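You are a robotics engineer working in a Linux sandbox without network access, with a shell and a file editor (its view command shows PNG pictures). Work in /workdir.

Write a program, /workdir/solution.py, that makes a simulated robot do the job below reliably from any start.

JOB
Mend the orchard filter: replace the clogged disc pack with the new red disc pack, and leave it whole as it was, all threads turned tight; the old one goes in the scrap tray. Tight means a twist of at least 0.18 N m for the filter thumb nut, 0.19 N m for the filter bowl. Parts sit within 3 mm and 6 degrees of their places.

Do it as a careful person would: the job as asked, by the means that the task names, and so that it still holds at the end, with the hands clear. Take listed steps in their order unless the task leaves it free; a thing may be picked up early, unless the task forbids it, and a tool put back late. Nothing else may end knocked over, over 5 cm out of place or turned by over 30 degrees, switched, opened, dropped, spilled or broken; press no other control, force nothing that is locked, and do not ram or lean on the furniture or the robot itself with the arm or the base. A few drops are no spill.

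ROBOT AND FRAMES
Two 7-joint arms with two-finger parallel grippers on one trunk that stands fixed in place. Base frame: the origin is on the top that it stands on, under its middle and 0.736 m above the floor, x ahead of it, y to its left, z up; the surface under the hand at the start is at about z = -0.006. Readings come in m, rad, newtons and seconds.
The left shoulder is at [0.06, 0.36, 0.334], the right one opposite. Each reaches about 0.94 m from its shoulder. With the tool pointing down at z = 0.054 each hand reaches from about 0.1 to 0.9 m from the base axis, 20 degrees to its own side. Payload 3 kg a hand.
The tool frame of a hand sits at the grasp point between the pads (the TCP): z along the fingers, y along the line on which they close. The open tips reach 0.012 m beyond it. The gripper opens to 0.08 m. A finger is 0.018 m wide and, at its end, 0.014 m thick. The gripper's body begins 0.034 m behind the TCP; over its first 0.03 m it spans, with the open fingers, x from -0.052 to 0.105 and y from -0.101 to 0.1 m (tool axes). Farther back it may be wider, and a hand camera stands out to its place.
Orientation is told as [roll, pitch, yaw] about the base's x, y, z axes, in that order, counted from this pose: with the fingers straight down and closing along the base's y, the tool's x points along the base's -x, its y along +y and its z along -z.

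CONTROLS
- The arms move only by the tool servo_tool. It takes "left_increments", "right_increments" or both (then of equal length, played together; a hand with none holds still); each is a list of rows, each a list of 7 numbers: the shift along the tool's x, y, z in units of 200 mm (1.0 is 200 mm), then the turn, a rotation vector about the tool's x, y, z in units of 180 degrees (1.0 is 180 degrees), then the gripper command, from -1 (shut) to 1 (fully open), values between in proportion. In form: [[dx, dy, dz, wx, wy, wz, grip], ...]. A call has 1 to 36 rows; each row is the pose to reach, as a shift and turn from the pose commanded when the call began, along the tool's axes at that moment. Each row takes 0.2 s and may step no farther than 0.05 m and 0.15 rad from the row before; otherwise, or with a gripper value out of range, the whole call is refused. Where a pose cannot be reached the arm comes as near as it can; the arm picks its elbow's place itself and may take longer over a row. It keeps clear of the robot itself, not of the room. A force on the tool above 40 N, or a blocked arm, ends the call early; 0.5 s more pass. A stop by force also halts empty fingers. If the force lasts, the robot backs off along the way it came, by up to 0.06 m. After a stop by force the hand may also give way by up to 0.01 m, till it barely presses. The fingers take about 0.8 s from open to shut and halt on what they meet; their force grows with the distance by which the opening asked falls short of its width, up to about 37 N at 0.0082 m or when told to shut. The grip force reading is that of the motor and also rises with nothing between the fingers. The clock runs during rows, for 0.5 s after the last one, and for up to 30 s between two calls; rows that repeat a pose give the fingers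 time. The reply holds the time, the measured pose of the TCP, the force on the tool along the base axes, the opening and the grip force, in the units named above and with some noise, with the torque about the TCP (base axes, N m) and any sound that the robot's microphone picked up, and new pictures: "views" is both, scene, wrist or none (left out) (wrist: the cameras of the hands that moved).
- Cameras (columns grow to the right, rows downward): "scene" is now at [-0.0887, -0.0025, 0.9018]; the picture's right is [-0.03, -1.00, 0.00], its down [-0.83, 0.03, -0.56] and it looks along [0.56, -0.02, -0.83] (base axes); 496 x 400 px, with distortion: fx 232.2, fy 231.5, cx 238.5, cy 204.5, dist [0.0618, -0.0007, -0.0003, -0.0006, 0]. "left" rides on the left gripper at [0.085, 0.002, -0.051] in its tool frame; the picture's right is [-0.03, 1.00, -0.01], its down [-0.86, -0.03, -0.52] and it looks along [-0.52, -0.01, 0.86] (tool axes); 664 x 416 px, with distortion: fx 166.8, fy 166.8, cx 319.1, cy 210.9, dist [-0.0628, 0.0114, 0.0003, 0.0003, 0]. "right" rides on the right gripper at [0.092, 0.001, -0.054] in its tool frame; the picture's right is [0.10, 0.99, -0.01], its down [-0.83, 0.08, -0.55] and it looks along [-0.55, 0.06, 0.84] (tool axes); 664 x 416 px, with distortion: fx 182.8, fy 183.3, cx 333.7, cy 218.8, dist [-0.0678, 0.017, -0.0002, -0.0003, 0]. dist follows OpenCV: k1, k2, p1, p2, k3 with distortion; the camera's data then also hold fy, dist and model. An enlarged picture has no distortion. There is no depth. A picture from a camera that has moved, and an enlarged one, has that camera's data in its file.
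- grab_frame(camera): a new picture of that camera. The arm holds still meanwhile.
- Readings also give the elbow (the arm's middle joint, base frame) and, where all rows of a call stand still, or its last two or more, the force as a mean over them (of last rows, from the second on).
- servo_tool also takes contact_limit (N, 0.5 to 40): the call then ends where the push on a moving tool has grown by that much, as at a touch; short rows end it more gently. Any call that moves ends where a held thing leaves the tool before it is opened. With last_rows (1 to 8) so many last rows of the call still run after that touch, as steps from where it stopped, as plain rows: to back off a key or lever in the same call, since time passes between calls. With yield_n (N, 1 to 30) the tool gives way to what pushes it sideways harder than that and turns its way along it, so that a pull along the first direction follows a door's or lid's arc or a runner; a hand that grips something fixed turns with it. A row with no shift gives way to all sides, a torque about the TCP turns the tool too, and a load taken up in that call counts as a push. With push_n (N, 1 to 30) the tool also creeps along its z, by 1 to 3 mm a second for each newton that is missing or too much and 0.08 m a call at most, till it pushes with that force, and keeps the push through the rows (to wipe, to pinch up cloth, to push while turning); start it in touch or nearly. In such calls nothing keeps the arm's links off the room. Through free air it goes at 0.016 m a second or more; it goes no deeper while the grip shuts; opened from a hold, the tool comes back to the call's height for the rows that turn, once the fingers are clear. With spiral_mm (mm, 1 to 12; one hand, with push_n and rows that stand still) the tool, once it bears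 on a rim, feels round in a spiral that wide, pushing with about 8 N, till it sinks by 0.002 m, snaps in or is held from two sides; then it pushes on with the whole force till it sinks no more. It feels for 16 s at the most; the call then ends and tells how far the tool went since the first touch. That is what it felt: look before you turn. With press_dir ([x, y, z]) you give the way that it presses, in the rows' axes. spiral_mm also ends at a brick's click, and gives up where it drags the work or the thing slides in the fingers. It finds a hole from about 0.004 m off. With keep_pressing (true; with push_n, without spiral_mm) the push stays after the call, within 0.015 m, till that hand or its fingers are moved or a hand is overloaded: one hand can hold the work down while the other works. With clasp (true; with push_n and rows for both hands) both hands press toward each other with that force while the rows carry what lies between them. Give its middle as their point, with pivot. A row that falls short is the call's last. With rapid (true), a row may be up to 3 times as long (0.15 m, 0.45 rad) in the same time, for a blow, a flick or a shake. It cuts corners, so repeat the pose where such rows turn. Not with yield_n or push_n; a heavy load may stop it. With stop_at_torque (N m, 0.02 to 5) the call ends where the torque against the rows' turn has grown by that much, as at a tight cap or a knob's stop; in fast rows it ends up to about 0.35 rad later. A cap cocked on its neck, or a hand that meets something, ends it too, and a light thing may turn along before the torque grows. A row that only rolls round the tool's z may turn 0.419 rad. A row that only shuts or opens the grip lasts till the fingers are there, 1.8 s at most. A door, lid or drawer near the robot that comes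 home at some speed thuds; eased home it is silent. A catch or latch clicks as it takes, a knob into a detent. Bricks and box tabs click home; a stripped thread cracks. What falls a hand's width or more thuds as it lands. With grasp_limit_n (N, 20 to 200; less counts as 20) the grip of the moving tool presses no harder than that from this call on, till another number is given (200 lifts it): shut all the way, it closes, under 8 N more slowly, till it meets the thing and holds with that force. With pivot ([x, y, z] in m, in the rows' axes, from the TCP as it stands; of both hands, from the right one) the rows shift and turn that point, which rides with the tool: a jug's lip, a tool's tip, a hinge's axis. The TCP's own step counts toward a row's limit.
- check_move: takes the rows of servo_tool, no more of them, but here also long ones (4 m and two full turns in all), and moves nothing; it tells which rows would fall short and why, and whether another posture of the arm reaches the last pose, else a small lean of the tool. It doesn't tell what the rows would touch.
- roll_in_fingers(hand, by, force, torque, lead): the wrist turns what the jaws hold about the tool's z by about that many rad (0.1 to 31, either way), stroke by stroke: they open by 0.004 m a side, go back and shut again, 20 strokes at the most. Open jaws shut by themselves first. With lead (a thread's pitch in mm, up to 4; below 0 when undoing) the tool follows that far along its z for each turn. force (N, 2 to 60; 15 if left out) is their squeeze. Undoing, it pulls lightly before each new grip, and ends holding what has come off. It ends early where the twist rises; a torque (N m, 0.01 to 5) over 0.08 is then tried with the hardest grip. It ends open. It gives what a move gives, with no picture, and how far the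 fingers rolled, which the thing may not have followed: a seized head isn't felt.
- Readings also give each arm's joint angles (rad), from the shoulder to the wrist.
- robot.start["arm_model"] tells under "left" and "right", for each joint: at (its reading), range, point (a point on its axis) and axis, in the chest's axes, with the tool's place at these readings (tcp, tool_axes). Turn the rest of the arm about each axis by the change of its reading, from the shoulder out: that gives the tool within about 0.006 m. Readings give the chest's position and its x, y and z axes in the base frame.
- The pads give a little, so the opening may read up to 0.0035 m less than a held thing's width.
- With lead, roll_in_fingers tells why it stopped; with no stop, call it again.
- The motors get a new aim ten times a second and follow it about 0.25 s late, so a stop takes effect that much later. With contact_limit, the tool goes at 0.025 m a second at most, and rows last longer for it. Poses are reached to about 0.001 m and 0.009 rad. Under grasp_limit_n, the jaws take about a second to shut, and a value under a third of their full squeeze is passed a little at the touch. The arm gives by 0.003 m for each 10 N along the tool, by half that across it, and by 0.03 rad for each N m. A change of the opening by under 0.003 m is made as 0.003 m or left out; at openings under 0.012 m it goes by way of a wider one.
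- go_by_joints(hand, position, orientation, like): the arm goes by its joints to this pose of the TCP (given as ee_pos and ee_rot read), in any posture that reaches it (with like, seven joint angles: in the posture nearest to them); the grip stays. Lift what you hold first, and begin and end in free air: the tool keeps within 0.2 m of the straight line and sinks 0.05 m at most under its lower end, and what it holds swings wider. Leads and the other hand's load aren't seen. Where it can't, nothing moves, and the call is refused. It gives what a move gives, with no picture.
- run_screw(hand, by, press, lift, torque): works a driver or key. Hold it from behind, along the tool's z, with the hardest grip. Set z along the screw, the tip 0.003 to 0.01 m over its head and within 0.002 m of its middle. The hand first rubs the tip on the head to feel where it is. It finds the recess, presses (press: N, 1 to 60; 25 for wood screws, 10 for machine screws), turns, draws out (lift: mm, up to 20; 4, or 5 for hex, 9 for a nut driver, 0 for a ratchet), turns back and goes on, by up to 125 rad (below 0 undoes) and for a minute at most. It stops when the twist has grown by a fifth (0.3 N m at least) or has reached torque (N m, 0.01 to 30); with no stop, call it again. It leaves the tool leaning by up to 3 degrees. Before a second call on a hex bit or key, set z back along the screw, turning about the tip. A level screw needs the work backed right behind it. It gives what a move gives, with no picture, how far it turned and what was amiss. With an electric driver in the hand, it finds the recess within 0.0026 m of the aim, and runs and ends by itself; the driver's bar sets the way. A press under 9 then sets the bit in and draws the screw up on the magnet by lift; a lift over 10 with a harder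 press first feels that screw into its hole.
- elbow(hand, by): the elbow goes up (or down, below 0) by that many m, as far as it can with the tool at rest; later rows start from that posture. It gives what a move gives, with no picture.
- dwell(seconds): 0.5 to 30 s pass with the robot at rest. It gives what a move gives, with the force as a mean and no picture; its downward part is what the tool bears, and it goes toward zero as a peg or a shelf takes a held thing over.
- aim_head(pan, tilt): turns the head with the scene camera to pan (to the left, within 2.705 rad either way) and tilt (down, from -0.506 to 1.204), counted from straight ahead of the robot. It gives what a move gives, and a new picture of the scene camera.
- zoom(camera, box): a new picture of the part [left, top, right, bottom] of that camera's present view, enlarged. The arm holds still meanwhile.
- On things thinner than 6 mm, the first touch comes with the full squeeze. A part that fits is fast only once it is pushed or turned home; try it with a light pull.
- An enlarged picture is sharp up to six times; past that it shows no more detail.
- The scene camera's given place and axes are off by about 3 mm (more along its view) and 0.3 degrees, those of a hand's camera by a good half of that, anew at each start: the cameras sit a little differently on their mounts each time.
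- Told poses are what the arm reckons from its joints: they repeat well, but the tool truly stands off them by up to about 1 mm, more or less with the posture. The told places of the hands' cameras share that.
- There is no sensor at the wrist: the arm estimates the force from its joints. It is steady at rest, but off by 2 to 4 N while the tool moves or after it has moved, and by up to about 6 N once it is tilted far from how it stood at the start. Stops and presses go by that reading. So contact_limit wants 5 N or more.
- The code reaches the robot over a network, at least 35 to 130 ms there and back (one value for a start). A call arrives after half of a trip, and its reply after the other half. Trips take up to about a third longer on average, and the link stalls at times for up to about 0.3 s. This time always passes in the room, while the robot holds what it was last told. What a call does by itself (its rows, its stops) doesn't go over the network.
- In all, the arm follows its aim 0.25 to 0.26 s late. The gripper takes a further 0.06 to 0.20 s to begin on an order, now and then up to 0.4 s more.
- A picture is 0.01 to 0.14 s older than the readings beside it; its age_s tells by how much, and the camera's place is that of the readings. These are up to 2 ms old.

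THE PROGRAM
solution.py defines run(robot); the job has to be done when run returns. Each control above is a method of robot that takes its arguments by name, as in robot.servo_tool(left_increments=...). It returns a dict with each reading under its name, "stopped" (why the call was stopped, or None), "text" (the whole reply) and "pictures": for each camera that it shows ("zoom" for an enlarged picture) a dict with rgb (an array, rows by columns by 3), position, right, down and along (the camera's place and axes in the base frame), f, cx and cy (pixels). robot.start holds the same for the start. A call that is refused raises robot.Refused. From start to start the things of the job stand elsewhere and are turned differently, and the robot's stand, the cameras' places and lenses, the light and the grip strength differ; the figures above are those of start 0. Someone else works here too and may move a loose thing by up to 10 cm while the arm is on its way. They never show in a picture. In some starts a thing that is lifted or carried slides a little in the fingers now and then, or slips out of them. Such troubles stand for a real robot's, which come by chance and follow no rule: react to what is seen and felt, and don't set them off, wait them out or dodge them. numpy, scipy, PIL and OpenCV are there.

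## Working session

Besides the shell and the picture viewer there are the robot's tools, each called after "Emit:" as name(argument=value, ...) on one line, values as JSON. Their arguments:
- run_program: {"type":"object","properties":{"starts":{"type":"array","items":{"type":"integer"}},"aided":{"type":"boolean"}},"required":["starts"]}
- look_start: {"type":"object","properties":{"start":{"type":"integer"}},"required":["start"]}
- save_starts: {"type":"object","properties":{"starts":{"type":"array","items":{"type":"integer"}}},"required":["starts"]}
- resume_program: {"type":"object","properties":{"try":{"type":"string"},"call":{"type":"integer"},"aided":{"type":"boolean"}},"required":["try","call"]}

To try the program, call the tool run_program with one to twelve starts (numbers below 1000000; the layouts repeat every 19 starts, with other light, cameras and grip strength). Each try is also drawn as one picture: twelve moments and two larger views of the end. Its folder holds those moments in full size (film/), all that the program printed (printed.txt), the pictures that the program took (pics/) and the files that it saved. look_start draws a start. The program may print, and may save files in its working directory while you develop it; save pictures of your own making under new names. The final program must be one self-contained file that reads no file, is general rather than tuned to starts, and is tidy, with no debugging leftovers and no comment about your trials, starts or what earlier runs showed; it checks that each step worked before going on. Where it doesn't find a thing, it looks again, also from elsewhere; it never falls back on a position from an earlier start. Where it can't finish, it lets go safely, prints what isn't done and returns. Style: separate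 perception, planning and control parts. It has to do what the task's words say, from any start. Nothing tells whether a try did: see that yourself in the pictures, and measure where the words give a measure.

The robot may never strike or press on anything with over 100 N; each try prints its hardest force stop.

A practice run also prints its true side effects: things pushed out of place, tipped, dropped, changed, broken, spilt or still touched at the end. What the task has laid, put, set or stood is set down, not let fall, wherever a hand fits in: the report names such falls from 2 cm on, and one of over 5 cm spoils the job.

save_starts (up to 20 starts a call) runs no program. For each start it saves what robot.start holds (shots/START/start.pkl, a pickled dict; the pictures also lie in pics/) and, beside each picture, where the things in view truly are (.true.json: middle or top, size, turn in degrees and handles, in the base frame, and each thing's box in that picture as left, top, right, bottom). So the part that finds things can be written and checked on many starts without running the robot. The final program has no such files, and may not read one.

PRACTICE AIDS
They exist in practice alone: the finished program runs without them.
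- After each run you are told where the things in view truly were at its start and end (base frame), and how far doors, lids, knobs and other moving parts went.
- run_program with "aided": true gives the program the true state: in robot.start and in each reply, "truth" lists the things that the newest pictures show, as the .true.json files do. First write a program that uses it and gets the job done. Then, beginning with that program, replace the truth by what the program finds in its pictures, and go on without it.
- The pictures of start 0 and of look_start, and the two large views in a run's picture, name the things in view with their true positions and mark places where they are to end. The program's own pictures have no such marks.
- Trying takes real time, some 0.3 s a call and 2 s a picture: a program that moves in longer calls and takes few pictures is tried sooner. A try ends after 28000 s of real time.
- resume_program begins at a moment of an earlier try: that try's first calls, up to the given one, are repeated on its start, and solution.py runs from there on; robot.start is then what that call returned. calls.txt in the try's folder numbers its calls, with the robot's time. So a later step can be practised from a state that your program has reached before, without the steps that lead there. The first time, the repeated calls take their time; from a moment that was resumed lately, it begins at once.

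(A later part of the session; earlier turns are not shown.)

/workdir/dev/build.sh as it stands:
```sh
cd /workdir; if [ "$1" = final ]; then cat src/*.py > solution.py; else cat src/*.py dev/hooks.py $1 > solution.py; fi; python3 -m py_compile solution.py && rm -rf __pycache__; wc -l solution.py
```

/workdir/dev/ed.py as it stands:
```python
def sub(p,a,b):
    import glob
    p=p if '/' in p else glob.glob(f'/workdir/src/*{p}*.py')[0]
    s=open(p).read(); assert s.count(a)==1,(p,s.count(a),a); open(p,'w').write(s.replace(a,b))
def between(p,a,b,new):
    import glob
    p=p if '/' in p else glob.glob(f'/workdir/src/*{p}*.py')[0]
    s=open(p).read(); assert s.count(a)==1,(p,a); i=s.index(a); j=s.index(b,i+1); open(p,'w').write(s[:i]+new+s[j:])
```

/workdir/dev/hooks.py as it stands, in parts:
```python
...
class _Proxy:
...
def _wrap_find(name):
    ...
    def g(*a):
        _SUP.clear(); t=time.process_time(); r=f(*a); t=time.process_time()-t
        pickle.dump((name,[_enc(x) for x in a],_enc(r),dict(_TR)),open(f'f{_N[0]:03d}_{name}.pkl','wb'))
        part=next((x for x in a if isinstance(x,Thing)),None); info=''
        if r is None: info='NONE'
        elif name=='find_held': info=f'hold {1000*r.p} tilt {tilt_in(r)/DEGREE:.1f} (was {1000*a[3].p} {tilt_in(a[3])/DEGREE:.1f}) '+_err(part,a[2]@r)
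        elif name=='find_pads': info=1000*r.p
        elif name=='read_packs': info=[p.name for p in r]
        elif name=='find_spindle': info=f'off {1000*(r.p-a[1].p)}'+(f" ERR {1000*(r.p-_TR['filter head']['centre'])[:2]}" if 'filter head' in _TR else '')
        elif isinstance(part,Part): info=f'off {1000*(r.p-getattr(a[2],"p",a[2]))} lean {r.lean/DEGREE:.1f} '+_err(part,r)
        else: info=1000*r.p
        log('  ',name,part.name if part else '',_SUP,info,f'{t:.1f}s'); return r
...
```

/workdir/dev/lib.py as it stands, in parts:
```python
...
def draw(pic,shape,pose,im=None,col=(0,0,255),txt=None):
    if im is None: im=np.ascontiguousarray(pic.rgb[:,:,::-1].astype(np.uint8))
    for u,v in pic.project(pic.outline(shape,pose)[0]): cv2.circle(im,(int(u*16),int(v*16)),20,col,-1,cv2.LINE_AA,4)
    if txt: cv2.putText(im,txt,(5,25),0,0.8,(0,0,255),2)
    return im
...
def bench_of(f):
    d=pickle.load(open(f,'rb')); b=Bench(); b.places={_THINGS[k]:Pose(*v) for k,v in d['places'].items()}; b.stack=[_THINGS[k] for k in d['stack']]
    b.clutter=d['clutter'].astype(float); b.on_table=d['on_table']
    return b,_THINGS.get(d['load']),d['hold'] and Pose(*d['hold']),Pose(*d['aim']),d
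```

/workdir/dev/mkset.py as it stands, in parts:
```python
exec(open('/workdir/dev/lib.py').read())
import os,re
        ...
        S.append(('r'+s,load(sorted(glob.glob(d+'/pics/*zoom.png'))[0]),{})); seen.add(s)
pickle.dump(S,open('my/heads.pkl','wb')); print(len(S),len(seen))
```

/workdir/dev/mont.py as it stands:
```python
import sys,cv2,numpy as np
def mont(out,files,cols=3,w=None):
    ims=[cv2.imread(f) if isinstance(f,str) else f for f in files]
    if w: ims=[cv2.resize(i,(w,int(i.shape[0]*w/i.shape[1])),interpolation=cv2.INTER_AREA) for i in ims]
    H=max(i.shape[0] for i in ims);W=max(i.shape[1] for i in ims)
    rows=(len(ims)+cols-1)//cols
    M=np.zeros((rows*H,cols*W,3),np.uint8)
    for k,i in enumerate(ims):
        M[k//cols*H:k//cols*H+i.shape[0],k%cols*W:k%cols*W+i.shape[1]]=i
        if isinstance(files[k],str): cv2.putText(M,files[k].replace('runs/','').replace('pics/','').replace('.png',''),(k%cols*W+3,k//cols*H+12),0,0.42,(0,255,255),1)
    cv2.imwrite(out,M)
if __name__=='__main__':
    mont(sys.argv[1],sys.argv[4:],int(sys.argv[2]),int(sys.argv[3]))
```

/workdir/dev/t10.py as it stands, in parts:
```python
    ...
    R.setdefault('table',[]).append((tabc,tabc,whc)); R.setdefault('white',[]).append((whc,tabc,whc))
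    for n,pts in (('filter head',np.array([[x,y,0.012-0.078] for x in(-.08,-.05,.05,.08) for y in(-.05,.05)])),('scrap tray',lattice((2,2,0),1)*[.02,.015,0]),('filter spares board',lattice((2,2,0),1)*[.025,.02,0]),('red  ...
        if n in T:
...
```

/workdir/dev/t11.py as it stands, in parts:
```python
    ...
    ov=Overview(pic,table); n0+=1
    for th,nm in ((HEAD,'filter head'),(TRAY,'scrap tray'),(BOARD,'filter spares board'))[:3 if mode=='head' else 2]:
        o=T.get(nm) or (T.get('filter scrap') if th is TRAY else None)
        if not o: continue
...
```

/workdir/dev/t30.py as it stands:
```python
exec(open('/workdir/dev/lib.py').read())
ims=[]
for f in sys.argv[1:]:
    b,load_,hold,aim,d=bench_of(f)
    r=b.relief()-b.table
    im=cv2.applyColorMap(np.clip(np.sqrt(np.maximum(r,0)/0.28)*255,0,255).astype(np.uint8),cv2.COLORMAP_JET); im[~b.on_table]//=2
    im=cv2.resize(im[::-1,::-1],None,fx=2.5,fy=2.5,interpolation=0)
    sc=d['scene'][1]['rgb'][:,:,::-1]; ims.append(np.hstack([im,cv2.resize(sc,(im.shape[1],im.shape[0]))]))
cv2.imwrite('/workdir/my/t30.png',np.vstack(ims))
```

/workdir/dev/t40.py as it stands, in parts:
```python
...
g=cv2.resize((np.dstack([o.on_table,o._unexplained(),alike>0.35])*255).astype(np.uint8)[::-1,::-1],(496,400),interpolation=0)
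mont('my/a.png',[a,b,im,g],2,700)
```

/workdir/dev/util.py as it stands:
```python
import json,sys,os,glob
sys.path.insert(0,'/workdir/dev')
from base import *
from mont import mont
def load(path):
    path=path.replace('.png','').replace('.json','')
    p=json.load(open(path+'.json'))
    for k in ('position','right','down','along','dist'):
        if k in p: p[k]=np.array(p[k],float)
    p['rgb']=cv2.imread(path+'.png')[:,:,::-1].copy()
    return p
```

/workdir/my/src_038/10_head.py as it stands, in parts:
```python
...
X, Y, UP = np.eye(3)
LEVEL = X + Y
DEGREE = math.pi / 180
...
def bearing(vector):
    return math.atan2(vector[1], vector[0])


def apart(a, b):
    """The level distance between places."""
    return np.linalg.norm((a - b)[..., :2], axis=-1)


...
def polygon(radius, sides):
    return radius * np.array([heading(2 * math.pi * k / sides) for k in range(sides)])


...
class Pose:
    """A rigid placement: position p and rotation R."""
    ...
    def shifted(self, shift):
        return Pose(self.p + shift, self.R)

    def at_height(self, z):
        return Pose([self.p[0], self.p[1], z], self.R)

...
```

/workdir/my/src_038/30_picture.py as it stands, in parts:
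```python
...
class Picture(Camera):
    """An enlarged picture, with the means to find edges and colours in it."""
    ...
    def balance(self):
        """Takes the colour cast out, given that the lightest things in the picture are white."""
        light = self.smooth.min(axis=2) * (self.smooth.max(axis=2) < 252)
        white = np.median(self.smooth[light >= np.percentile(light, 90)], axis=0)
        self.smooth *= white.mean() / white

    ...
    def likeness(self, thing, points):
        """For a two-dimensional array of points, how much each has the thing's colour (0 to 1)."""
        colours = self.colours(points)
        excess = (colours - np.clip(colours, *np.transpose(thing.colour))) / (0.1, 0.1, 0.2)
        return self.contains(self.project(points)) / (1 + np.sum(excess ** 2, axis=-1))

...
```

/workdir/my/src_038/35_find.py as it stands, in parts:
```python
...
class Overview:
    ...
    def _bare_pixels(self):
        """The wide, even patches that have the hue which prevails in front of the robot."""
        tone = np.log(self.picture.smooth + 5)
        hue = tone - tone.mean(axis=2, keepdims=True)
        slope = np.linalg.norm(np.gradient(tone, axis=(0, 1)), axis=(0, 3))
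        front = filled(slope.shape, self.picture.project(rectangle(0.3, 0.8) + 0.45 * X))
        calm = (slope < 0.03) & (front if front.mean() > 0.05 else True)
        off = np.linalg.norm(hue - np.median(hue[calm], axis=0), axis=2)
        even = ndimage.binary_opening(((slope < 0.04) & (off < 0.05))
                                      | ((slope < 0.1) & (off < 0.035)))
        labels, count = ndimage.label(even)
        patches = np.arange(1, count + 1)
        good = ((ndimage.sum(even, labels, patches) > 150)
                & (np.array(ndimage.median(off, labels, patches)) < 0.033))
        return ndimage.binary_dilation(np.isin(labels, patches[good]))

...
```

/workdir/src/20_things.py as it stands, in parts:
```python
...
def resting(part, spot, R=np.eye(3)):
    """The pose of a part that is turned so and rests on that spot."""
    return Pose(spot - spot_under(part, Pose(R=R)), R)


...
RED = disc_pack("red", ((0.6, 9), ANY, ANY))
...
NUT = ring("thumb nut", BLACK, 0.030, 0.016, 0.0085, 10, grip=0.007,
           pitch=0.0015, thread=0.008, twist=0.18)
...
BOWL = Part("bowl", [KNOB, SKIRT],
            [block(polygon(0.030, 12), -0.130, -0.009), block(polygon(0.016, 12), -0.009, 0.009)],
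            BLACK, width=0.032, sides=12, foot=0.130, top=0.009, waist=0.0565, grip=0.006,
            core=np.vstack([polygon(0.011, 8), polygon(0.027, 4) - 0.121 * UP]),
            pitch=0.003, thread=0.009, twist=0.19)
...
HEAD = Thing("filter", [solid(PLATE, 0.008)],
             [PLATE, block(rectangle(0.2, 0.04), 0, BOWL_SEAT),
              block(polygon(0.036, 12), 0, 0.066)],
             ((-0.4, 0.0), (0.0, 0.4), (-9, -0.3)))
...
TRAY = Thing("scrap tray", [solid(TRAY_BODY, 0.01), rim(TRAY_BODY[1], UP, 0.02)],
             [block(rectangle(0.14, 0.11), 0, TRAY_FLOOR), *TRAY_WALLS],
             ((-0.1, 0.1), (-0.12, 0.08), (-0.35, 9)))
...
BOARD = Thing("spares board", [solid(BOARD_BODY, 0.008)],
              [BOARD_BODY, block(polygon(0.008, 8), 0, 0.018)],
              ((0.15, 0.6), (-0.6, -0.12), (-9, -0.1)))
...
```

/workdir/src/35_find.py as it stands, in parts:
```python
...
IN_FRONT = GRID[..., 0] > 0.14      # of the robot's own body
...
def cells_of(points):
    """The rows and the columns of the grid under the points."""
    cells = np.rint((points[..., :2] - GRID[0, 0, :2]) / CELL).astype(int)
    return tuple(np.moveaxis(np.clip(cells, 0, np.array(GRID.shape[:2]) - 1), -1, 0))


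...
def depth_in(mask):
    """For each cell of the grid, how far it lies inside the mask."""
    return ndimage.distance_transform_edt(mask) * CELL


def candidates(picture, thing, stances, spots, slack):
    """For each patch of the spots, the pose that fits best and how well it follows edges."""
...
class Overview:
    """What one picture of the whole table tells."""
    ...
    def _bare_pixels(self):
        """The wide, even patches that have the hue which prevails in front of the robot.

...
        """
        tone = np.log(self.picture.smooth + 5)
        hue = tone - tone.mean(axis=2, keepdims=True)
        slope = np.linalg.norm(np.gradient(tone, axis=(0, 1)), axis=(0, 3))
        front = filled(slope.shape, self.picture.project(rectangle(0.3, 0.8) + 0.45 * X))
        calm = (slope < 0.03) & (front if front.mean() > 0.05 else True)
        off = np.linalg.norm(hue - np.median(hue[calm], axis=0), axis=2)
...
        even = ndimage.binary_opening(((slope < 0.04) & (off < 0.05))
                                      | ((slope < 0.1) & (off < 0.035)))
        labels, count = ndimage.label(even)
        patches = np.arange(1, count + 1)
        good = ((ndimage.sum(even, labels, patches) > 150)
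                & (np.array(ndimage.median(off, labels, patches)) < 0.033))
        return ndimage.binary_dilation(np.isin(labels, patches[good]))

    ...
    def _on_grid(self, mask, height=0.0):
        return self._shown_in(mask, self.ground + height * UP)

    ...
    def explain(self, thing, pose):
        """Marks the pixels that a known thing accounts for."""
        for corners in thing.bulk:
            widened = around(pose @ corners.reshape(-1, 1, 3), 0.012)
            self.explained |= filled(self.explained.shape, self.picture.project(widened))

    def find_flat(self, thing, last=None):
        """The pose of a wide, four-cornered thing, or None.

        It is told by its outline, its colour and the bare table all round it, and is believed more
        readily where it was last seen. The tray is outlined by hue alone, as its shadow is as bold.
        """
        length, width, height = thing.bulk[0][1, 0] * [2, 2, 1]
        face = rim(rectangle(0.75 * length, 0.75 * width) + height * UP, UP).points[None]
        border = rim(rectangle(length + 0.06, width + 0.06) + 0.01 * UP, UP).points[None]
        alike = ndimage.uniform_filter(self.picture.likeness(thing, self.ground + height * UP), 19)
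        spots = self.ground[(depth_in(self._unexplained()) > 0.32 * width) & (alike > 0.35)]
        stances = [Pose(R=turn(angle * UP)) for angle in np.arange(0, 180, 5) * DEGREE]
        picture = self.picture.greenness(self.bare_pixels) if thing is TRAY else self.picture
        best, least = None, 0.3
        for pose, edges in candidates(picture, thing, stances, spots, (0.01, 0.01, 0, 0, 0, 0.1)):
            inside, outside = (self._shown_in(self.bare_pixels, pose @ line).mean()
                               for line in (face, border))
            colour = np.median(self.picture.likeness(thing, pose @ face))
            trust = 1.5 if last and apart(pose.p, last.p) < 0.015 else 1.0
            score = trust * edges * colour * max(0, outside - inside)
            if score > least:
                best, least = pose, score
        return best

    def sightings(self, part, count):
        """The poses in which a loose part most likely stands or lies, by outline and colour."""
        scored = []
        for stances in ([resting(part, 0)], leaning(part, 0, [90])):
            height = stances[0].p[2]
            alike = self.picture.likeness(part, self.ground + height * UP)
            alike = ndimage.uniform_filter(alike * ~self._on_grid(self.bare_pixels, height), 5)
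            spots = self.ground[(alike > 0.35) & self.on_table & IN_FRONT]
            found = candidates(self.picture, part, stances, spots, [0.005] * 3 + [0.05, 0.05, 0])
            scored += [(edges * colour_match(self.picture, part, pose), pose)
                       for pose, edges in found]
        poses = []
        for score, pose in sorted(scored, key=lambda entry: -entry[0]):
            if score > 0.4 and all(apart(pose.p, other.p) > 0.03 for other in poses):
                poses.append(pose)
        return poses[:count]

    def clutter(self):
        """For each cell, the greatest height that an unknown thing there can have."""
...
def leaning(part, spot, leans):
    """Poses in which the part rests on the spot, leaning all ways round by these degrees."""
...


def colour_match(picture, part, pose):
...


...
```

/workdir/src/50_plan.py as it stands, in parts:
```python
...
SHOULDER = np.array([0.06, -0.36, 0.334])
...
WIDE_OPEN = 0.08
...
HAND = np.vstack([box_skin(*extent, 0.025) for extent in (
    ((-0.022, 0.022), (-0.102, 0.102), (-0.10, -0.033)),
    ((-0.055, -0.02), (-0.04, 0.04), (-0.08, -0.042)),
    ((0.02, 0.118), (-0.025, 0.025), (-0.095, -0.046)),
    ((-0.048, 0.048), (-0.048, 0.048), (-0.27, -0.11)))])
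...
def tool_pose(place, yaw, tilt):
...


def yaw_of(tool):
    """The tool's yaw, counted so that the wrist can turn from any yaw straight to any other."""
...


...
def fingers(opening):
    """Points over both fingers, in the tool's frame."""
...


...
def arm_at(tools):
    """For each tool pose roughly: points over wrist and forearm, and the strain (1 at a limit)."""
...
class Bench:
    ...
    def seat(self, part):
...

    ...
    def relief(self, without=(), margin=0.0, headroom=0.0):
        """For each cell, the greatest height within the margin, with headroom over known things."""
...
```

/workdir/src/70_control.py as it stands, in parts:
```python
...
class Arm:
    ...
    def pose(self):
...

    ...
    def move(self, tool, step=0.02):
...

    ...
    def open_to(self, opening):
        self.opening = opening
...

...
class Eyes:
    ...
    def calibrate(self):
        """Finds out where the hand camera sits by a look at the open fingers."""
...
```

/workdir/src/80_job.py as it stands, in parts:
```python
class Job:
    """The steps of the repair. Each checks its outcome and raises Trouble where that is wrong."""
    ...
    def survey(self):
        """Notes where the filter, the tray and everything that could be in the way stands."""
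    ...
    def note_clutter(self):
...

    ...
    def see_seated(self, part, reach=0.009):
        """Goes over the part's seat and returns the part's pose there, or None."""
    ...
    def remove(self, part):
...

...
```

```bash
cd /workdir && python3 - <<'E'
exec(open('/workdir/dev/ed.py').read())
sub('find','''        """The wide, even patches that have the hue which prevails in front of the robot."""
''','''        """The wide, even patches that have the hue which prevails in front of the robot.

        Glare has no hue to go by, and never counts.
        """
''')
sub('find','''        even = ndimage.binary_opening(''','''        off[cv2.blur(self.picture.rgb, (3, 3)).min(axis=2) > 248] = 1
        even = ndimage.binary_opening(''')
E
cat > dev/t42.py <<'E'
exec(open('/workdir/dev/lib.py').read())
import multiprocessing as mp
cv2.setNumThreads(1)
S=pickle.load(open('my/heads.pkl','rb'))
if len(sys.argv)>1: S=[s for s in S if s[0] in sys.argv[1:]]
src=open('src/35_find.py').read().replace("            if score > least:\n","            LOG.append((score,pose))\n            if score > least:\n")
exec(src); LOG=[]
N={HEAD:'filter head',BOARD:'filter spares board',TRAY:'filter scrap',RED:'red disc pack'}
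def one(s):
    name,z,t=s
    p=Picture(z); p.balance(); o=Overview(p,0.0); out={}
    for th in (HEAD,BOARD,TRAY,RED):
        LOG.clear()
        q=o.find_flat(th) if th is not RED else (o.sightings(RED,1)+[None])[0]
        tr=t.get(N[th]); c=np.array(tr.get('centre',tr.get('top'))) if tr else (q.p if q else np.zeros(3))
        good=max([s for s,pp in LOG if apart(pp.p,c)<0.025]+[0]); bad=max([s for s,pp in LOG if apart(pp.p,c)>0.05]+[0])
        dy=(math.degrees(bearing(q.R[:,0]))-tr['yaw']+90)%180-90 if q and tr and th is not RED else 0
        out[th.name]=(apart(q.p,c) if q else 9,dy,good,bad)
        if q: o.explain(th,q)
    return name,out
with mp.Pool(2) as P: R=P.map(one,S,4)
pickle.dump(R,open('my/t42.pkl','wb'))
for th in N:
    A=np.array([r[1][th.name] for r in R])
    print(th.name,'missed',(A[:,0]>8).sum(),'wrong',((A[:,0]>0.025)&(A[:,0]<8)).sum(),'good pct',np.percentile(A[:,2],[1,5,50]),'bad pct',np.percentile(A[:,3],[50,95,99]))
    for r in R:
        e,dy,g,b=r[1][th.name]
        if e>0.02 or abs(dy)>6 or (th is not RED and (g<0.38 or g<b+0.08)): print('   ',r[0],'L',int(r[0][1:])%19,'%.3f %.0f good %.2f bad %.2f'%(e,dy,g,b))
E
time OMP_NUM_THREADS=1 OPENBLAS_NUM_THREADS=1 python3 dev/t42.py
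```

```text
filter missed 0 wrong 0 good pct [0.4312 0.4907 0.6455] bad pct [0.1393 0.2239 0.2467]
    s61 L 4 0.022 -0 good 0.39 bad 0.12
spares board missed 0 wrong 0 good pct [0.5464 0.5771 0.7688] bad pct [0.1465 0.2228 0.2457]
scrap tray missed 0 wrong 1 good pct [0.3493 0.4546 0.6972] bad pct [0.2007 0.252  0.2638]
    s3 L 3 0.009 1 good 0.33 bad 0.14
    s22 L 3 0.003 -1 good 0.34 bad 0.18
    s77 L 1 0.020 0 good 0.72 bad 0.18
    s5076 L 3 0.006 -1 good 0.37 bad 0.16
    s5092 L 0 0.007 9 good 0.35 bad 0.25
    s5094 L 2 0.025 -0 good 0.33 bad 0.22
red disc pack missed 0 wrong 14 good pct [0. 0. 0.] bad pct [0. 0. 0.]
    s16 L 16 0.429 0 good 0.00 bad 0.00
    s20 L 1 0.353 0 good 0.00 bad 0.00
    s54 L 16 0.434 0 good 0.00 bad 0.00
    s56 L 18 0.384 0 good 0.00 bad 0.00
    s77 L 1 0.023 0 good 0.00 bad 0.00
    s95 L 0 0.368 0 good 0.00 bad 0.00
    s5003 L 6 0.420 0 good 0.00 bad 0.00
    s5008 L 11 0.022 0 good 0.00 bad 0.00
    s5014 L 17 0.020 0 good 0.00 bad 0.00
    s5023 L 7 0.433 0 good 0.00 bad 0.00
    s5026 L 10 0.378 0 good 0.00 bad 0.00
    s5040 L 5 0.021 0 good 0.00 bad 0.00
    s5053 L 18 0.380 0 good 0.00 bad 0.00
    s5061 L 7 0.410 0 good 0.00 bad 0.00
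    r1005 L 17 0.222 0 good 0.00 bad 0.00
    r1004 L 16 0.211 0 good 0.00 bad 0.00
    r107 L 12 0.228 0 good 0.00 bad 0.00
    r15 L 15 0.215 0 good 0.00 bad 0.00
real	9m36.189s
user	18m44.159s
sys	0m2.938s
```

```bash
cd /workdir && cat > dev/t43.py <<'E'
exec(open('/workdir/dev/lib.py').read())
S=[s for s in pickle.load(open('my/heads.pkl','rb')) if s[0] in sys.argv[1:]]
src=open('src/35_find.py').read().replace("                poses.append(pose)\n","                poses.append(pose); print('   %.2f'%score,pose.p,round(pose.lean))\n")
exec(src); ims=[]
for name,z,t in S:
    p=Picture(z); p.balance(); o=Overview(p,0.0); print(name,t['red disc pack']['centre']); im=None
    for k,q in enumerate(o.sightings(RED,3)): im=draw(p,RED.shape,q,im,[(255,0,0),(0,255,0),(0,255,255)][k])
    ims.append(im)
mont('my/a.png',ims,3,500)
E
python3 dev/t43.py r1005 r1004 r107 r15 s16 s5003
```

```text
s16 [0.614, -0.109, 0.016]
   0.63 [ 0.4776 -0.5161  0.0213] 2
   0.63 [ 0.6128 -0.1036  0.0219] 2
   0.42 [ 0.605  -0.5345  0.0199] 2
s5003 [0.557, -0.252, 0.004]
   0.68 [ 0.2415 -0.5296  0.0203] 1
   0.61 [ 0.5602 -0.2525  0.0071] 0
   0.56 [ 0.2444 -0.5795  0.0204] 1
   0.48 [ 0.3789 -0.6129  0.0199] 2
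r1005 [0.438, -0.033, 0.069]
   0.78 [ 0.5775 -0.2059  0.019 ] 2
   0.57 [ 0.3985 -0.5998  0.0211] 2
   0.53 [ 0.2595 -0.5366  0.0208] 1
   0.46 [ 0.2565 -0.5849  0.0207] 2
   0.46 [ 0.3601 -0.6041  0.0205] 2
   0.44 [ 0.3249 -0.5282  0.0193] 2
r1004 [0.415, -0.022, 0.077]
   0.80 [ 0.6077 -0.1071  0.0211] 2
   0.62 [ 0.4796 -0.51    0.0203] 2
   0.50 [ 0.5501 -0.5757  0.0213] 1
   0.49 [ 0.6301 -0.479   0.021 ] 2
   0.48 [ 0.4697 -0.5811  0.0217] 2
   0.46 [ 0.5943 -0.531   0.0215] 2
r107 [0.328, -0.057, 0.077]
   0.88 [ 0.5419 -0.1355  0.0214] 2
   0.72 [ 0.4637 -0.5154  0.0202] 2
   0.50 [ 0.6346 -0.4589  0.0199] 2
   0.48 [ 0.6009 -0.5117  0.0194] 2
r15 [0.406, 0.083, 0.075]
   0.79 [ 0.5407 -0.0849  0.0078] 0
   0.63 [ 0.5375 -0.4946  0.0193] 2
   0.51 [ 0.6552 -0.4973  0.0201] 2
   0.49 [ 0.6861 -0.437   0.0206] 2
```

View /workdir/my/a.png

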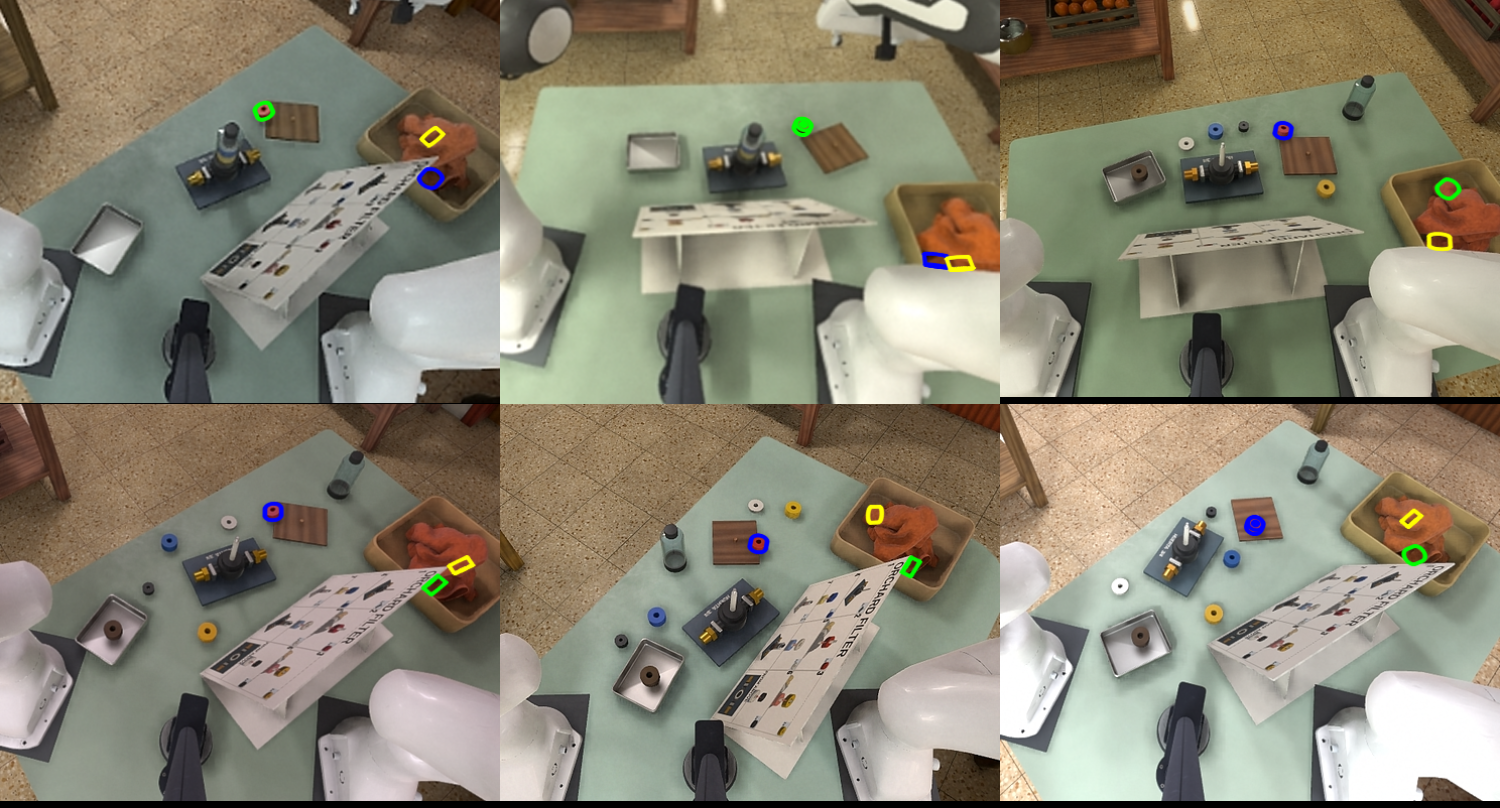

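```bash
cd /workdir && cp -r src my/src_045b && python3 - <<'E'
exec(open('/workdir/dev/ed.py').read())
between('find','    def sightings(self, part, count):','    def clutter(self):','''    def sightings(self, part, count):
        """The poses in which a loose part most likely stands or lies.

        It is told by its outline and its colour, and by that colour's ending with it.
        """
        scored, slack = [], (0.005, 0.005, 0.005, 0.05, 0.05, 0)
        for stances in ([resting(part, 0)], leaning(part, 0, [90])):
            height = stances[0].p[2]
            alike = self.picture.likeness(part, self.ground + height * UP)
            alike = ndimage.uniform_filter(alike * ~self._on_grid(self.bare_pixels, height), 5)
            spots = self.ground[(alike > 0.35) & self.on_table & IN_FRONT]
            for pose, edges in candidates(self.picture, part, stances, spots, slack):
                score = edges * colour_match(self.picture, part, pose)
                beside = alike[cells_of(pose.p + polygon(part.width, 12))].mean()
                if score > 0.4:
                    scored.append((score - 0.3 * beside, pose))
        poses = []
        for _, pose in sorted(scored, key=lambda entry: -entry[0]):
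            if all(apart(pose.p, other.p) > 0.03 for other in poses):
                poses.append(pose)
        return poses[:count]

''')
E
cat dev/ed.py; grep -n "def clutter" src/35_find.py; cat dev/x_lie.py; sed -n 50,72p runs/045_start2005/calls.txt | tr '\n' ';'
```

```text
def sub(p,a,b):
    import glob
    p=p if '/' in p else glob.glob(f'/workdir/src/*{p}*.py')[0]
    s=open(p).read(); assert s.count(a)==1,(p,s.count(a),a); open(p,'w').write(s.replace(a,b))
def between(p,a,b,new):
    import glob
    p=p if '/' in p else glob.glob(f'/workdir/src/*{p}*.py')[0]
    s=open(p).read(); assert s.count(a)==1,(p,a); i=s.index(a); j=s.index(b,i+1); open(p,'w').write(s[:i]+new+s[j:])
130:    def clutter(self):

def run(robot):
    f=open('/workdir/dev/resume.txt').read().split()
    j=_restore(robot,f[0])
    if len(f)>1: j.load=None; j.arm.aim=j.arm.pose; j.arm.opening=j.arm.reading('grip_width')
    try:
        for part in (RED,YELLOW,BLUE,COLLAR,NUT,BOWL):
            if part not in j.bench.stack:
                j.persist(partial(j.install,part)); print('done',part.name); break
    except Exception: print(traceback.format_exc()[-400:])
    j.persist(j.finish)
50 92.1 s check_move;51 96.3 s servo_tool;52 97.3 s servo_tool;53 98.4 s servo_tool;54 99.4 s servo_tool;55 99.5 s check_move;56 104.0 s servo_tool;57 104.8 s servo_tool;58 104.8 s zoom;59 109.8 s check_move;60 109.8 s check_move;61 109.9 s check_move;62 114.8 s servo_tool;63 116.8 s servo_tool;64 117.6 s servo_tool;65 117.6 s zoom;66 120.2 s check_move;67 120.2 s check_move;68 120.3 s check_move;69 120.3 s check_move;70 120.4 s check_move;71 120.4 s check_move;72 120.5 s check_move;
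```

```bash
cd /workdir && cat > dev/x_2005.py <<'E'

def run(robot):
    r=_Proxy(robot); st=dict(r.dwell(seconds=0.5)); st['pictures']={c:r.grab_frame(camera=c)['pictures'][c] for c in ('scene','right')}; s0=pickle.load(open('/workdir/shots/0/start.pkl','rb')); st['arm_model']=s0['arm_model']; r.start=st
    j=Job(r); st=dict(st); st['right_joint angles']=s0['right_joint angles']; r.start=st
    try:
        j.arm.open_to(WIDE_OPEN); j.arm.move(j.arm.aim.at_height(0.42)); j.eyes.calibrate()
        j.bench.stack.pop(); j.survey()
        nut=j.see_seated(NUT,reach=0.024); error=j.bench.seat(NUT).p-nut.p
        j.eyes.scene_error+=error*LEVEL; j.bench.places={HEAD:j.bench.places[HEAD].shifted(-error)}
        d=dict(__import__('json').load(open('/workdir/runs/045_start2005/pics/024_zoom.json'))); d['rgb']=cv2.imread('/workdir/runs/045_start2005/pics/024_zoom.png')[:,:,::-1].copy()
        fh=j.eyes.from_head
        def old(points):
            p=Picture(d); p.pose=p.pose.shifted(-j.eyes.scene_error); p.balance(); return p
        j.eyes.from_head=old; j.survey(); j.eyes.from_head=fh
        j.bench.places[RED]=j.overview.sightings(RED,1)[0]; j.note_clutter()
        j.bench.places[BOWL]=resting(BOWL,np.array([0.3,0.25,j.bench.table]))
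        j.remove(BOWL); print('done')
    except Exception: print(traceback.format_exc()[-400:])
E
sh dev/build.sh dev/x_2005.py
```

```text
1846 solution.py
```

Emit:
resume_program(try="045_start2005", call=65, aided=true)

```text
start 2005: the program ran to its end; ended at 288 s after 103 calls; force stops 0; side effects: none; picture: runs/051_start2005/film.png
truly, at the start (base frame, m): filter head middle [0.455, -0.114, 0.074], turned 75.0 degrees; red disc pack middle [0.505, -0.363, 0.015], turned 86.0 degrees; yellow disc pack middle [0.455, -0.114, 0.097], turned 75.0 degrees; blue disc pack middle [0.455, -0.114, 0.119], turned 75.0 degrees; filter collar middle [0.455, -0.114, 0.135], turned 75.0 degrees; filter thumb nut middle [0.455, -0.114, 0.148], turned 75.0 degrees; filter bowl middle [0.455, -0.114, 0.123], turned -119.0 degrees; clogged disc pack middle [0.455, -0.114, 0.075], turned 75.0 degrees; filter scrap top [0.492, 0.155, 0.0], turned 91.0 degrees; scrap tray middle [0.492, 0.155, 0.011], turned 91.0 degrees; filter spares board middle [0.486, -0.302, 0.005], turned 88.0 degrees
truly, at the end (base frame, m): filter head middle [0.455, -0.114, 0.074], turned 75.0 degrees; red disc pack middle [0.505, -0.363, 0.015], turned 86.0 degrees; yellow disc pack middle [0.455, -0.114, 0.097], turned 75.0 degrees; blue disc pack middle [0.455, -0.114, 0.119], turned 75.0 degrees; filter collar middle [0.455, -0.114, 0.135], turned 75.0 degrees; filter thumb nut middle [0.455, -0.114, 0.148], turned 75.0 degrees; filter bowl middle [0.219, 0.254, 0.025], turned -124.0 degrees; clogged disc pack middle [0.455, -0.114, 0.075], turned 75.0 degrees; filter scrap top [0.492, 0.155, 0.0], turned 91.0 degrees; filter spares board middle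 [0.486, -0.302, 0.005], turned 88.0 degrees; orchard filter leaflet middle [0.192, -0.085, 0.129], turned 90.0 degrees
y", line 1519, in take
    self.pick_up(part)
    ~~~~~~~~~~~~^^^^^^
  File "solution.py", line 1808, in g
    try: r=f(s,*a,**k)
           ~^^^^^^^^^^
  File "solution.py", line 1590, in pick_up
    tool = self.seek(part, tilt)
  File "solution.py", line 1586, in seek
    raise NoRoom(f"the {part.name} is not to be found within reach")
<run_path>.NoRoom: the bowl is not to be found within reach
```

```bash
cd /workdir && grep -v PRED runs/051_start2005/dev.log | cut -c1-170 | sed -n 8,62p; ls runs/051_start2005/*.pkl | tr '\n' ' '; python3 dev/t30.py $(ls runs/051_start2005/b*.pkl | tail -1)
```

```text
[20 148] remove bowl
[20 148] pick_up bowl
[22 152]    check:  row 16, 17, 18, 19 (row 16: the arm would meet the other arm; short by 0.038 m and 0.0 rad; another posture of the arm re
[23 152]    check:  row 15, 16, 17, 18, 19 (row 15: the arm would meet the other arm; short by 0.011 m and 0.052 rad; another posture of the 
[24 152]    check:  row 16, 17, 18, 19 (row 16: the arm would meet the other arm; short by 0.029 m and 0.07 rad; another posture of the arm r
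[25 152]    check:  row 16, 17, 18, 19 (row 16: the arm would meet the other arm; short by 0.045 m and 0.157 rad; another posture of the arm 
[28 161]    at [348. 237. 225.] yaw -15 tilt 30 gaps [165. 165. 149. 131.] q [0.7 0.7 0.3 1.4 0.3 1.3 1. ]
[30 162]    find_loose bowl [0.26, 0.43] NONE 5.4s
[33 175]    at [252. 237. 293.] yaw 195 tilt 30 gaps [88. 69. 30. 21.] q [ 0.7  0.2  0.6  2.  -0.8  0.9 -1.5]
[36 176]    check:  row 3, 4, 5, 6, 7, 8, 9, 10, 11, 12, 13, 14 (row 3: the arm would meet the other arm; short by 0.028 m and 0.0 rad; no cl
[37 176]    check:  row 2, 3, 4, 5, 6, 7, 8, 9, 10, 11, 12, 13, 14 (row 2: the arm would meet the other arm; short by 0.024 m and 0.0 rad; no
[38 176]    check:  row 2, 3, 4, 5, 6, 7, 8, 9, 10, 11, 12, 13 (row 2: the arm would meet the other arm; short by 0.005 m and 0.0 rad; no cle
[39 176]    check:  row 2, 3, 4, 5, 6, 7, 8, 9, 10, 11, 12, 13, 14 (row 2: the arm would meet the other arm; short by 0.026 m and 0.035 rad; 
[40 176]    check:  row 3, 4, 5, 6, 7, 8, 9, 10, 11, 12, 13, 14 (row 3: the arm would meet the other arm; short by 0.026 m and 0.035 rad; no 
[41 176]    check:  row 2, 3, 4, 5, 6, 7, 8, 9, 10, 11, 12, 13, 14 (row 2: the arm would meet the other arm; short by 0.024 m and 0.017 rad; 
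[42 176]    check:  row 2, 3, 4, 5, 6, 7, 8, 9, 10, 11, 12, 13 (row 2: the arm would meet the other arm; short by 0.005 m and 0.017 rad; no c
[43 176]    check:  row 2, 3, 4, 5, 6, 7, 8, 9, 10, 11, 12, 13, 14 (row 2: the arm would meet the other arm; short by 0.024 m and 0.07 rad; n
[46 187]    at [213. 265. 236.] yaw -30 tilt 30 gaps [42. 42. 30. 18.] q [0.8 0.3 0.3 1.9 0.5 1.  1.3]
[48 188]    find_loose bowl [0.4, 0.89] off [-1.5 -2.2 28.1] lean 89.2 ERR [-1.  -0.7 -0.6] lean 89.2/91 5.8s
[48 188] TROUBLE the arm has no room to get there
[50 196]    at [326. 232. 225.] yaw 0 tilt 30 gaps [239. 220. 220. 209.] q [0.7 0.8 0.3 1.2 0.2 1.5 0.9]
[52 197]    find_loose bowl [0.23, 0.42] NONE 5.1s
[53 197]    check:  row 5 (row 5: the arm is stretched; short by 0.01 m and 0.0 rad; another posture of the arm reaches the last pose)
[56 209]    at [ 400. -600.  420.] yaw 0 tilt 0 gaps [186. 173. 173. 173.] q [-0.  -0.5 -0.5  2.3 -0.3  1.3 -0.4]
[58 209]    check:  row 15, 16, 17, 18, 19, 20 (row 15: the arm would meet the robot's body; short by 0.009 m and 0.035 rad; no clear posture
[59 209]    check:  row 15, 16, 17, 18, 19, 20 (row 15: the arm would meet the other arm; short by 0.01 m and 0.035 rad; no clear posture rea
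[60 209]    check:  row 15, 16, 17, 18, 19 (row 15: the arm would meet the robot's body; short by 0.047 m and 0.209 rad; no clear posture rea
[61 209]    check:  row 15, 16, 17, 18, 19 (row 15: the arm would meet the other arm; short by 0.03 m and 0.122 rad; no clear posture reaches
[62 209]    check:  row 16, 17, 18, 19, 20, 21 (row 16: the arm would meet the other arm; short by 0.016 m and 0.052 rad; no clear posture re
[63 209]    check:  row 16, 17, 18, 19, 20, 21 (row 16: the arm would meet the other arm; short by 0.036 m and 0.122 rad; no clear posture re
[64 209]    check:  row 17, 18, 19, 20 (row 17: the arm would meet the other arm; short by 0.01 m and 0.035 rad; no clear posture reaches the
[65 209]    check:  row 17, 18, 19, 20 (row 17: the arm would meet the other arm; short by 0.036 m and 0.175 rad; no clear posture reaches th
[68 229]    at [222. 288. 293.] yaw 0 tilt 30 gaps [52. 41. 30. 30.] q [0.7 0.7 0.5 1.2 0.1 1.5 1.1]
[70 230]    find_loose bowl [0.27, 0.85] off [-3.9 -1.5 27.9] lean 88.8 ERR [-0.9 -1.4 -0.5] lean 88.8/91 5.1s
[70 230] TROUBLE the arm has no room to get there
[72 237]    at [314. 209. 225.] yaw 0 tilt 30 gaps [224. 224. 224. 200.] q [0.6 0.7 0.5 1.4 0.1 1.4 0.9]
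[74 238]    find_loose bowl [0.3, 0.41] NONE 4.4s
[76 246]    at [460. -68. 225.] yaw 105 tilt 30 gaps [192. 183. 183. 171.] q [ 0.4  0.3  0.6  2.  -0.6  1.3 -0.6]
[78 247]    find_loose bowl [0.61, 0.74] off [-17.2  -1.9 143.4] lean 11.9 ERR [ 238.3 -384.8   54.5] lean 11.9/91 4.5s
[80 254]    at [402. 163. 260.] yaw 165 tilt 30 gaps [129. 104.  90.  85.] q [ 0.4  0.4  0.7  1.9 -0.9  1.1 -1.2]
[83 259] elbow     elbow [ 0.7  0.3  0.4  1.9 -0.8  1.  -1.3] None
[85 262]    at [337.  -2. 260.] yaw 105 tilt 30 gaps [117.  92.  57.  22.] q [ 0.7  0.   0.4  2.2 -0.4  1.3 -0.6]
[89 267]    at [565. -15. 260.] yaw 135 tilt 30 gaps [226. 226. 216. 216.] q [ 0.5  0.3  0.3  1.9 -0.7  1.  -1.2]
[93 272]    at [430. -70. 225.] yaw 105 tilt 30 gaps [192. 185. 150. 140.] q [ 0.6  0.2  0.3  2.1 -0.5  1.3 -0.6]
[95 273]    find_loose bowl [0.58, 0.62] off [ 15.6  -2.1 138.9] lean 0.0 ERR [ 239.3 -374.8   48.8] lean 0.0/91 4.5s
[97 281]    at [ 378. -287.  260.] yaw 15 tilt 30 gaps [246. 218. 218. 218.] q [ 0.2 -0.2 -0.   2.5 -0.   1.4 -0. ]
[101 287]    at [ 550. -250.  260.] yaw 90 tilt 30 gaps [226. 226. 226. 224.] q [ 0.3  0.1  0.1  2.2 -0.5  1.2 -0.9]
[103 288] TROUBLE the bowl is not to be found within reach
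runs/051_start2005/b020.pkl runs/051_start2005/b048.pkl runs/051_start2005/b070.pkl runs/051_start2005/b103.pkl runs/051_start2005/f007_find_pads.pkl runs/051_start2005/f011_overview.pkl runs/051_start2005/f017_find_upright.pkl runs/051_start2005/f020_overview.pkl runs/051_start2005/f030_find_loose.pkl runs/051_start2005/f035_overview.pkl runs/051_start2005/f048_find_loose.pkl runs/051_start2005/f052_find_loose.pkl runs/051_start2005/f057_overview.pkl runs/051_start2005/f070_find_loose.pkl runs/051_start2005/f074_find_loose.pkl runs/051_start2005/f078_find_loose.pkl runs/051_start2005/f082_overview.pkl runs/051_start2005/f087_overview.pkl runs/051_start2005/f091_overview.pkl runs/051_start2005/f095_find_loose.pkl runs/051_start2005/f099_overview.pkl runs/051_start2005/f103_overview.pkl 
```

View /workdir/my/t30.png

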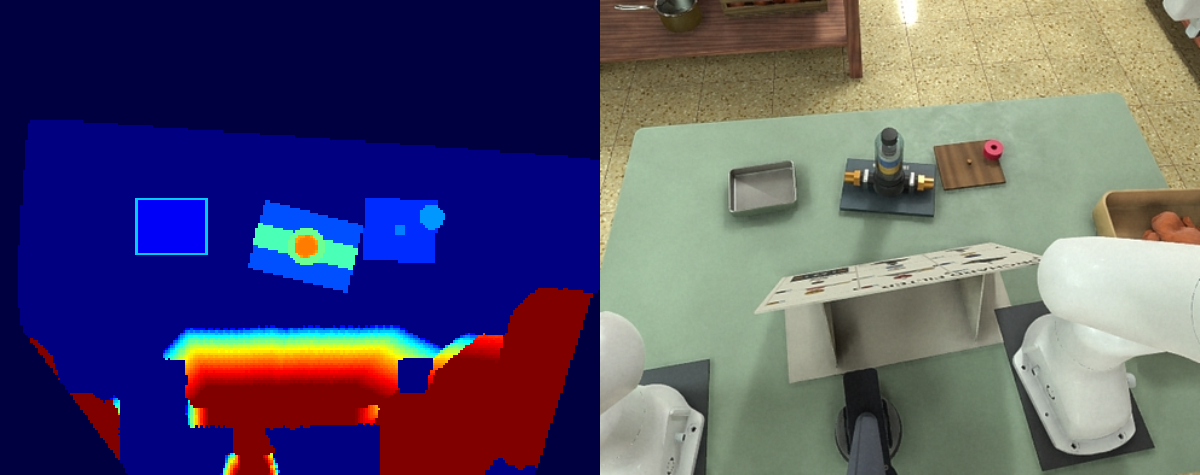

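```bash
cd /workdir && cat dev/t33.py; cat > dev/t44.py <<'E'
exec(open('/workdir/dev/lib.py').read())
b,_,_,aim,d=bench_of('runs/051_start2005/b048.pkl'); pose=b.places[BOWL]; part=BOWL
middle = pose @ ((part.top - part.foot) / 2 * UP)
for side in (1,-1):
  for tilt in (0,8,16,24,32,44,60):
    t=tool_pose(middle, bearing(side * pose.axis), tilt*DEGREE)@Pose(-0.004*UP)
    rel=b.relief([part],0.005); H=t@np.vstack([HAND,fingers(0.07)]); A,s=arm_at([t]); A=A[0]
    print(side,tilt,'yaw %.0f hand %.3f arm %.3f strain %.2f'%(yaw_of(t)/DEGREE,(H[:,2]-rel[cells_of(H)]).min(),(A[:,2]-rel[cells_of(A)]).min(),s[0]))
import re
L={}
for dd in sorted(glob.glob('runs/04[34]_start*')):
    for f in sorted(glob.glob(dd+'/b*.pkl')):
        b=bench_of(f)[0]
        if BOWL in b.places: L[int(dd.split('start')[1])%19]=(f,b); break
for l,(f,b) in sorted(L.items()):
    p=b.places[BOWL].p; print(l,f,p[:2].round(2),'from head %.2f shoulder %.2f edge %.2f'%(apart(p,b.places[HEAD].p),apart(p,SHOULDER),depth_in(b.on_table)[cells_of(p)]))
E
python3 dev/t44.py
```

```text
exec(open('/workdir/dev/lib.py').read())
import collections, multiprocessing as mp
files=sorted(glob.glob('/workdir/runs/036_start*/b*.pkl')+glob.glob('/workdir/runs/035_start*/b*.pkl'))
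def one(k):
    rng=np.random.default_rng(k); f=files[rng.integers(len(files))]
    b,part,hold,aim,d=bench_of(f)
    if not part or HEAD not in b.places: return
    free=depth_in(b.on_table&(b.relief()<b.table+0.001))
    lying=rng.random()<0.5
    for _ in range(200):
        s=rng.random(); spot=(s*aim.p+(1-s)*b.places[HEAD].p+rng.normal(0,0.08,3))*LEVEL+b.table*UP
        pose=resting(part,spot,turn(math.pi/2*heading(rng.uniform(0,7))) if lying else np.eye(3))
        if free[cells_of(corners_of(part,pose))].min()>0: break
    else: return
    b.places[part]=pose
    r='regular' if (b.grips(part,pose,0.0,SIDE_TILT) or b.grips(part,pose,*TILTS)) else 'makeshift' if b.makeshift_grips(part,pose) else 'none'
    return ('pack' if 'pack' in part.name else part.name,'lying' if lying else 'upright'),r,f,pose.p,pose.axis
with mp.Pool() as p: R=[r for r in p.map(one,range(3000)) if r]
C=collections.defaultdict(collections.Counter)
for r in R: C[r[0]][r[1]]+=1
for k in sorted(C): print(k,dict(C[k]))
pickle.dump(R,open('/tmp/mc.pkl','wb'))
1 0 yaw 145 hand 0.021 arm -0.045 strain 0.50
1 8 yaw 145 hand -0.180 arm -0.021 strain 0.43
1 16 yaw 145 hand -0.209 arm -0.053 strain 0.46
1 24 yaw 145 hand -0.236 arm -0.104 strain 0.53
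1 32 yaw 145 hand -0.246 arm -0.113 strain 0.61
1 44 yaw 145 hand -0.261 arm -0.131 strain 0.73
1 60 yaw 145 hand -0.281 arm -0.166 strain 0.90
-1 0 yaw -35 hand -0.206 arm -0.045 strain 1.08
-1 8 yaw -35 hand -0.193 arm -0.036 strain 1.01
-1 16 yaw -35 hand -0.182 arm -0.015 strain 0.94
-1 24 yaw -35 hand -0.162 arm -0.022 strain 0.87
-1 32 yaw -35 hand -0.151 arm -0.032 strain 0.80
-1 44 yaw -35 hand -0.058 arm -0.022 strain 0.71
-1 60 yaw -35 hand -0.079 arm 0.000 strain 0.63
0 runs/043_start209/b100.pkl [0.36 0.24] from head 0.36 shoulder 0.67 edge 0.22
1 runs/043_start210/b099.pkl [ 0.66 -0.48] from head 0.47 shoulder 0.61 edge 0.12
2 runs/043_start211/b119.pkl [ 0.62 -0.48] from head 0.45 shoulder 0.57 edge 0.12
3 runs/043_start212/b105.pkl [0.52 0.04] from head 0.21 shoulder 0.61 edge 0.09
4 runs/043_start213/b116.pkl [ 0.38 -0.02] from head 0.21 shoulder 0.47 edge 0.30
5 runs/043_start214/b087.pkl [ 0.38 -0.  ] from head 0.21 shoulder 0.48 edge 0.32
6 runs/043_start215/b104.pkl [0.58 0.02] from head 0.21 shoulder 0.64 edge 0.08
7 runs/043_start216/b118.pkl [0.28 0.18] from head 0.32 shoulder 0.58 edge 0.21
8 runs/043_start217/b095.pkl [0.32 0.24] from head 0.43 shoulder 0.65 edge 0.19
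9 runs/043_start218/b105.pkl [ 0.32 -0.02] from head 0.19 shoulder 0.43 edge 0.28
10 runs/044_start219/b102.pkl [0.28 0.24] from head 0.39 shoulder 0.64 edge 0.17
11 runs/044_start220/b110.pkl [0.34 0.08] from head 0.22 shoulder 0.52 edge 0.26
12 runs/044_start221/b105.pkl [0.42 0.14] from head 0.22 shoulder 0.62 edge 0.06
13 runs/044_start222/b103.pkl [ 0.72 -0.3 ] from head 0.42 shoulder 0.66 edge 0.16
14 runs/044_start223/b105.pkl [ 0.68 -0.48] from head 0.45 shoulder 0.63 edge 0.14
15 runs/044_start224/b105.pkl [ 0.72 -0.2 ] from head 0.42 shoulder 0.68 edge 0.19
16 runs/044_start225/b110.pkl [ 0.74 -0.28] from head 0.42 shoulder 0.68 edge 0.15
17 runs/044_start226/b115.pkl [ 0.66 -0.42] from head 0.45 shoulder 0.60 edge 0.11
18 runs/044_start227/b108.pkl [ 0.68 -0.48] from head 0.44 shoulder 0.63 edge 0.10
```

```bash
cd /workdir/runs && for r in 033 034 035 036 037 038 039 043 044 045; do n=$(ls -d ${r}_start* 2>/dev/null | wc -l); ok=$(grep -l "is mended" ${r}_start*/printed.txt 2>/dev/null | wc -l); echo "run $r: $ok/$n"; for d in ${r}_start*; do s=$(grep -c -E "slipped|no longer in" $d/printed.txt); if [ $s -gt 0 ] || ! grep -q "is mended" $d/printed.txt; then echo "   $d L$(( ${d#*start} % 19 )) slips $s $( [ -f $d/dev.log ] && grep -E '\] (park|put_on|discard|take_off|pick_up)|TROUBLE.*(slipped|no longer)' $d/dev.log | grep -B1 TROUBLE | grep -v -E 'TROUBLE|--' | cut -d']' -f2 | tr '\n' ';') $(grep -h -E 'Could not' $d/printed.txt | cut -c1-110)"; fi; done; done
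```

```text
run 033: 0/1
   033_start21 L2 slips 0  
run 034: 0/1
   034_start42 L4 slips 0  
run 035: 11/12
   035_start20 L1 slips 1  park blue disc pack; 
   035_start25 L6 slips 1  put_on thumb nut; 
   035_start30 L11 slips 1  pick_up blue disc pack; 
   035_start35 L16 slips 1  park thumb nut; 
   035_start53 L15 slips 0  Could not put the clogged pack in the tray, since the arm was held up.
run 036: 12/12
   036_start103 L8 slips 1  put_on blue disc pack; 
   036_start105 L10 slips 1  take_off clogged disc pack; 
   036_start106 L11 slips 1  put_on thumb nut; 
run 037: 0/1
   037_start107 L12 slips 0  
run 038: 12/12
   038_start1000 L12 slips 1  
   038_start1003 L15 slips 1  
   038_start1004 L16 slips 2  
   038_start1008 L1 slips 3  
run 039: 3/5
   039_start1004 L16 slips 3  park blue disc pack; park red disc pack; pick_up bowl; Could not fit the bowl, since the bowl is not to be found within reach.
   039_start1005 L17 slips 1  put_on yellow disc pack; Could not fit the yellow disc pack, since the yellow disc pack is not to be found within reach.
   039_start1007 L0 slips 1  pick_up blue disc pack; 
run 043: 10/10
   043_start216 L7 slips 1  take_off yellow disc pack; 
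run 044: 8/9
   044_start221 L12 slips 0  Could not fit the blue disc pack, since the arm has no room to get there.
   044_start222 L13 slips 1  pick_up bowl; 
   044_start223 L14 slips 2  park thumb nut; pick_up bowl; 
run 045: 10/12
   045_start2005 L10 slips 1  Could not take the bowl off, since the bowl is not to be found within reach.
   045_start2008 L13 slips 0  Could not find the filter and the tray, since the scrap tray is not to be seen.
```

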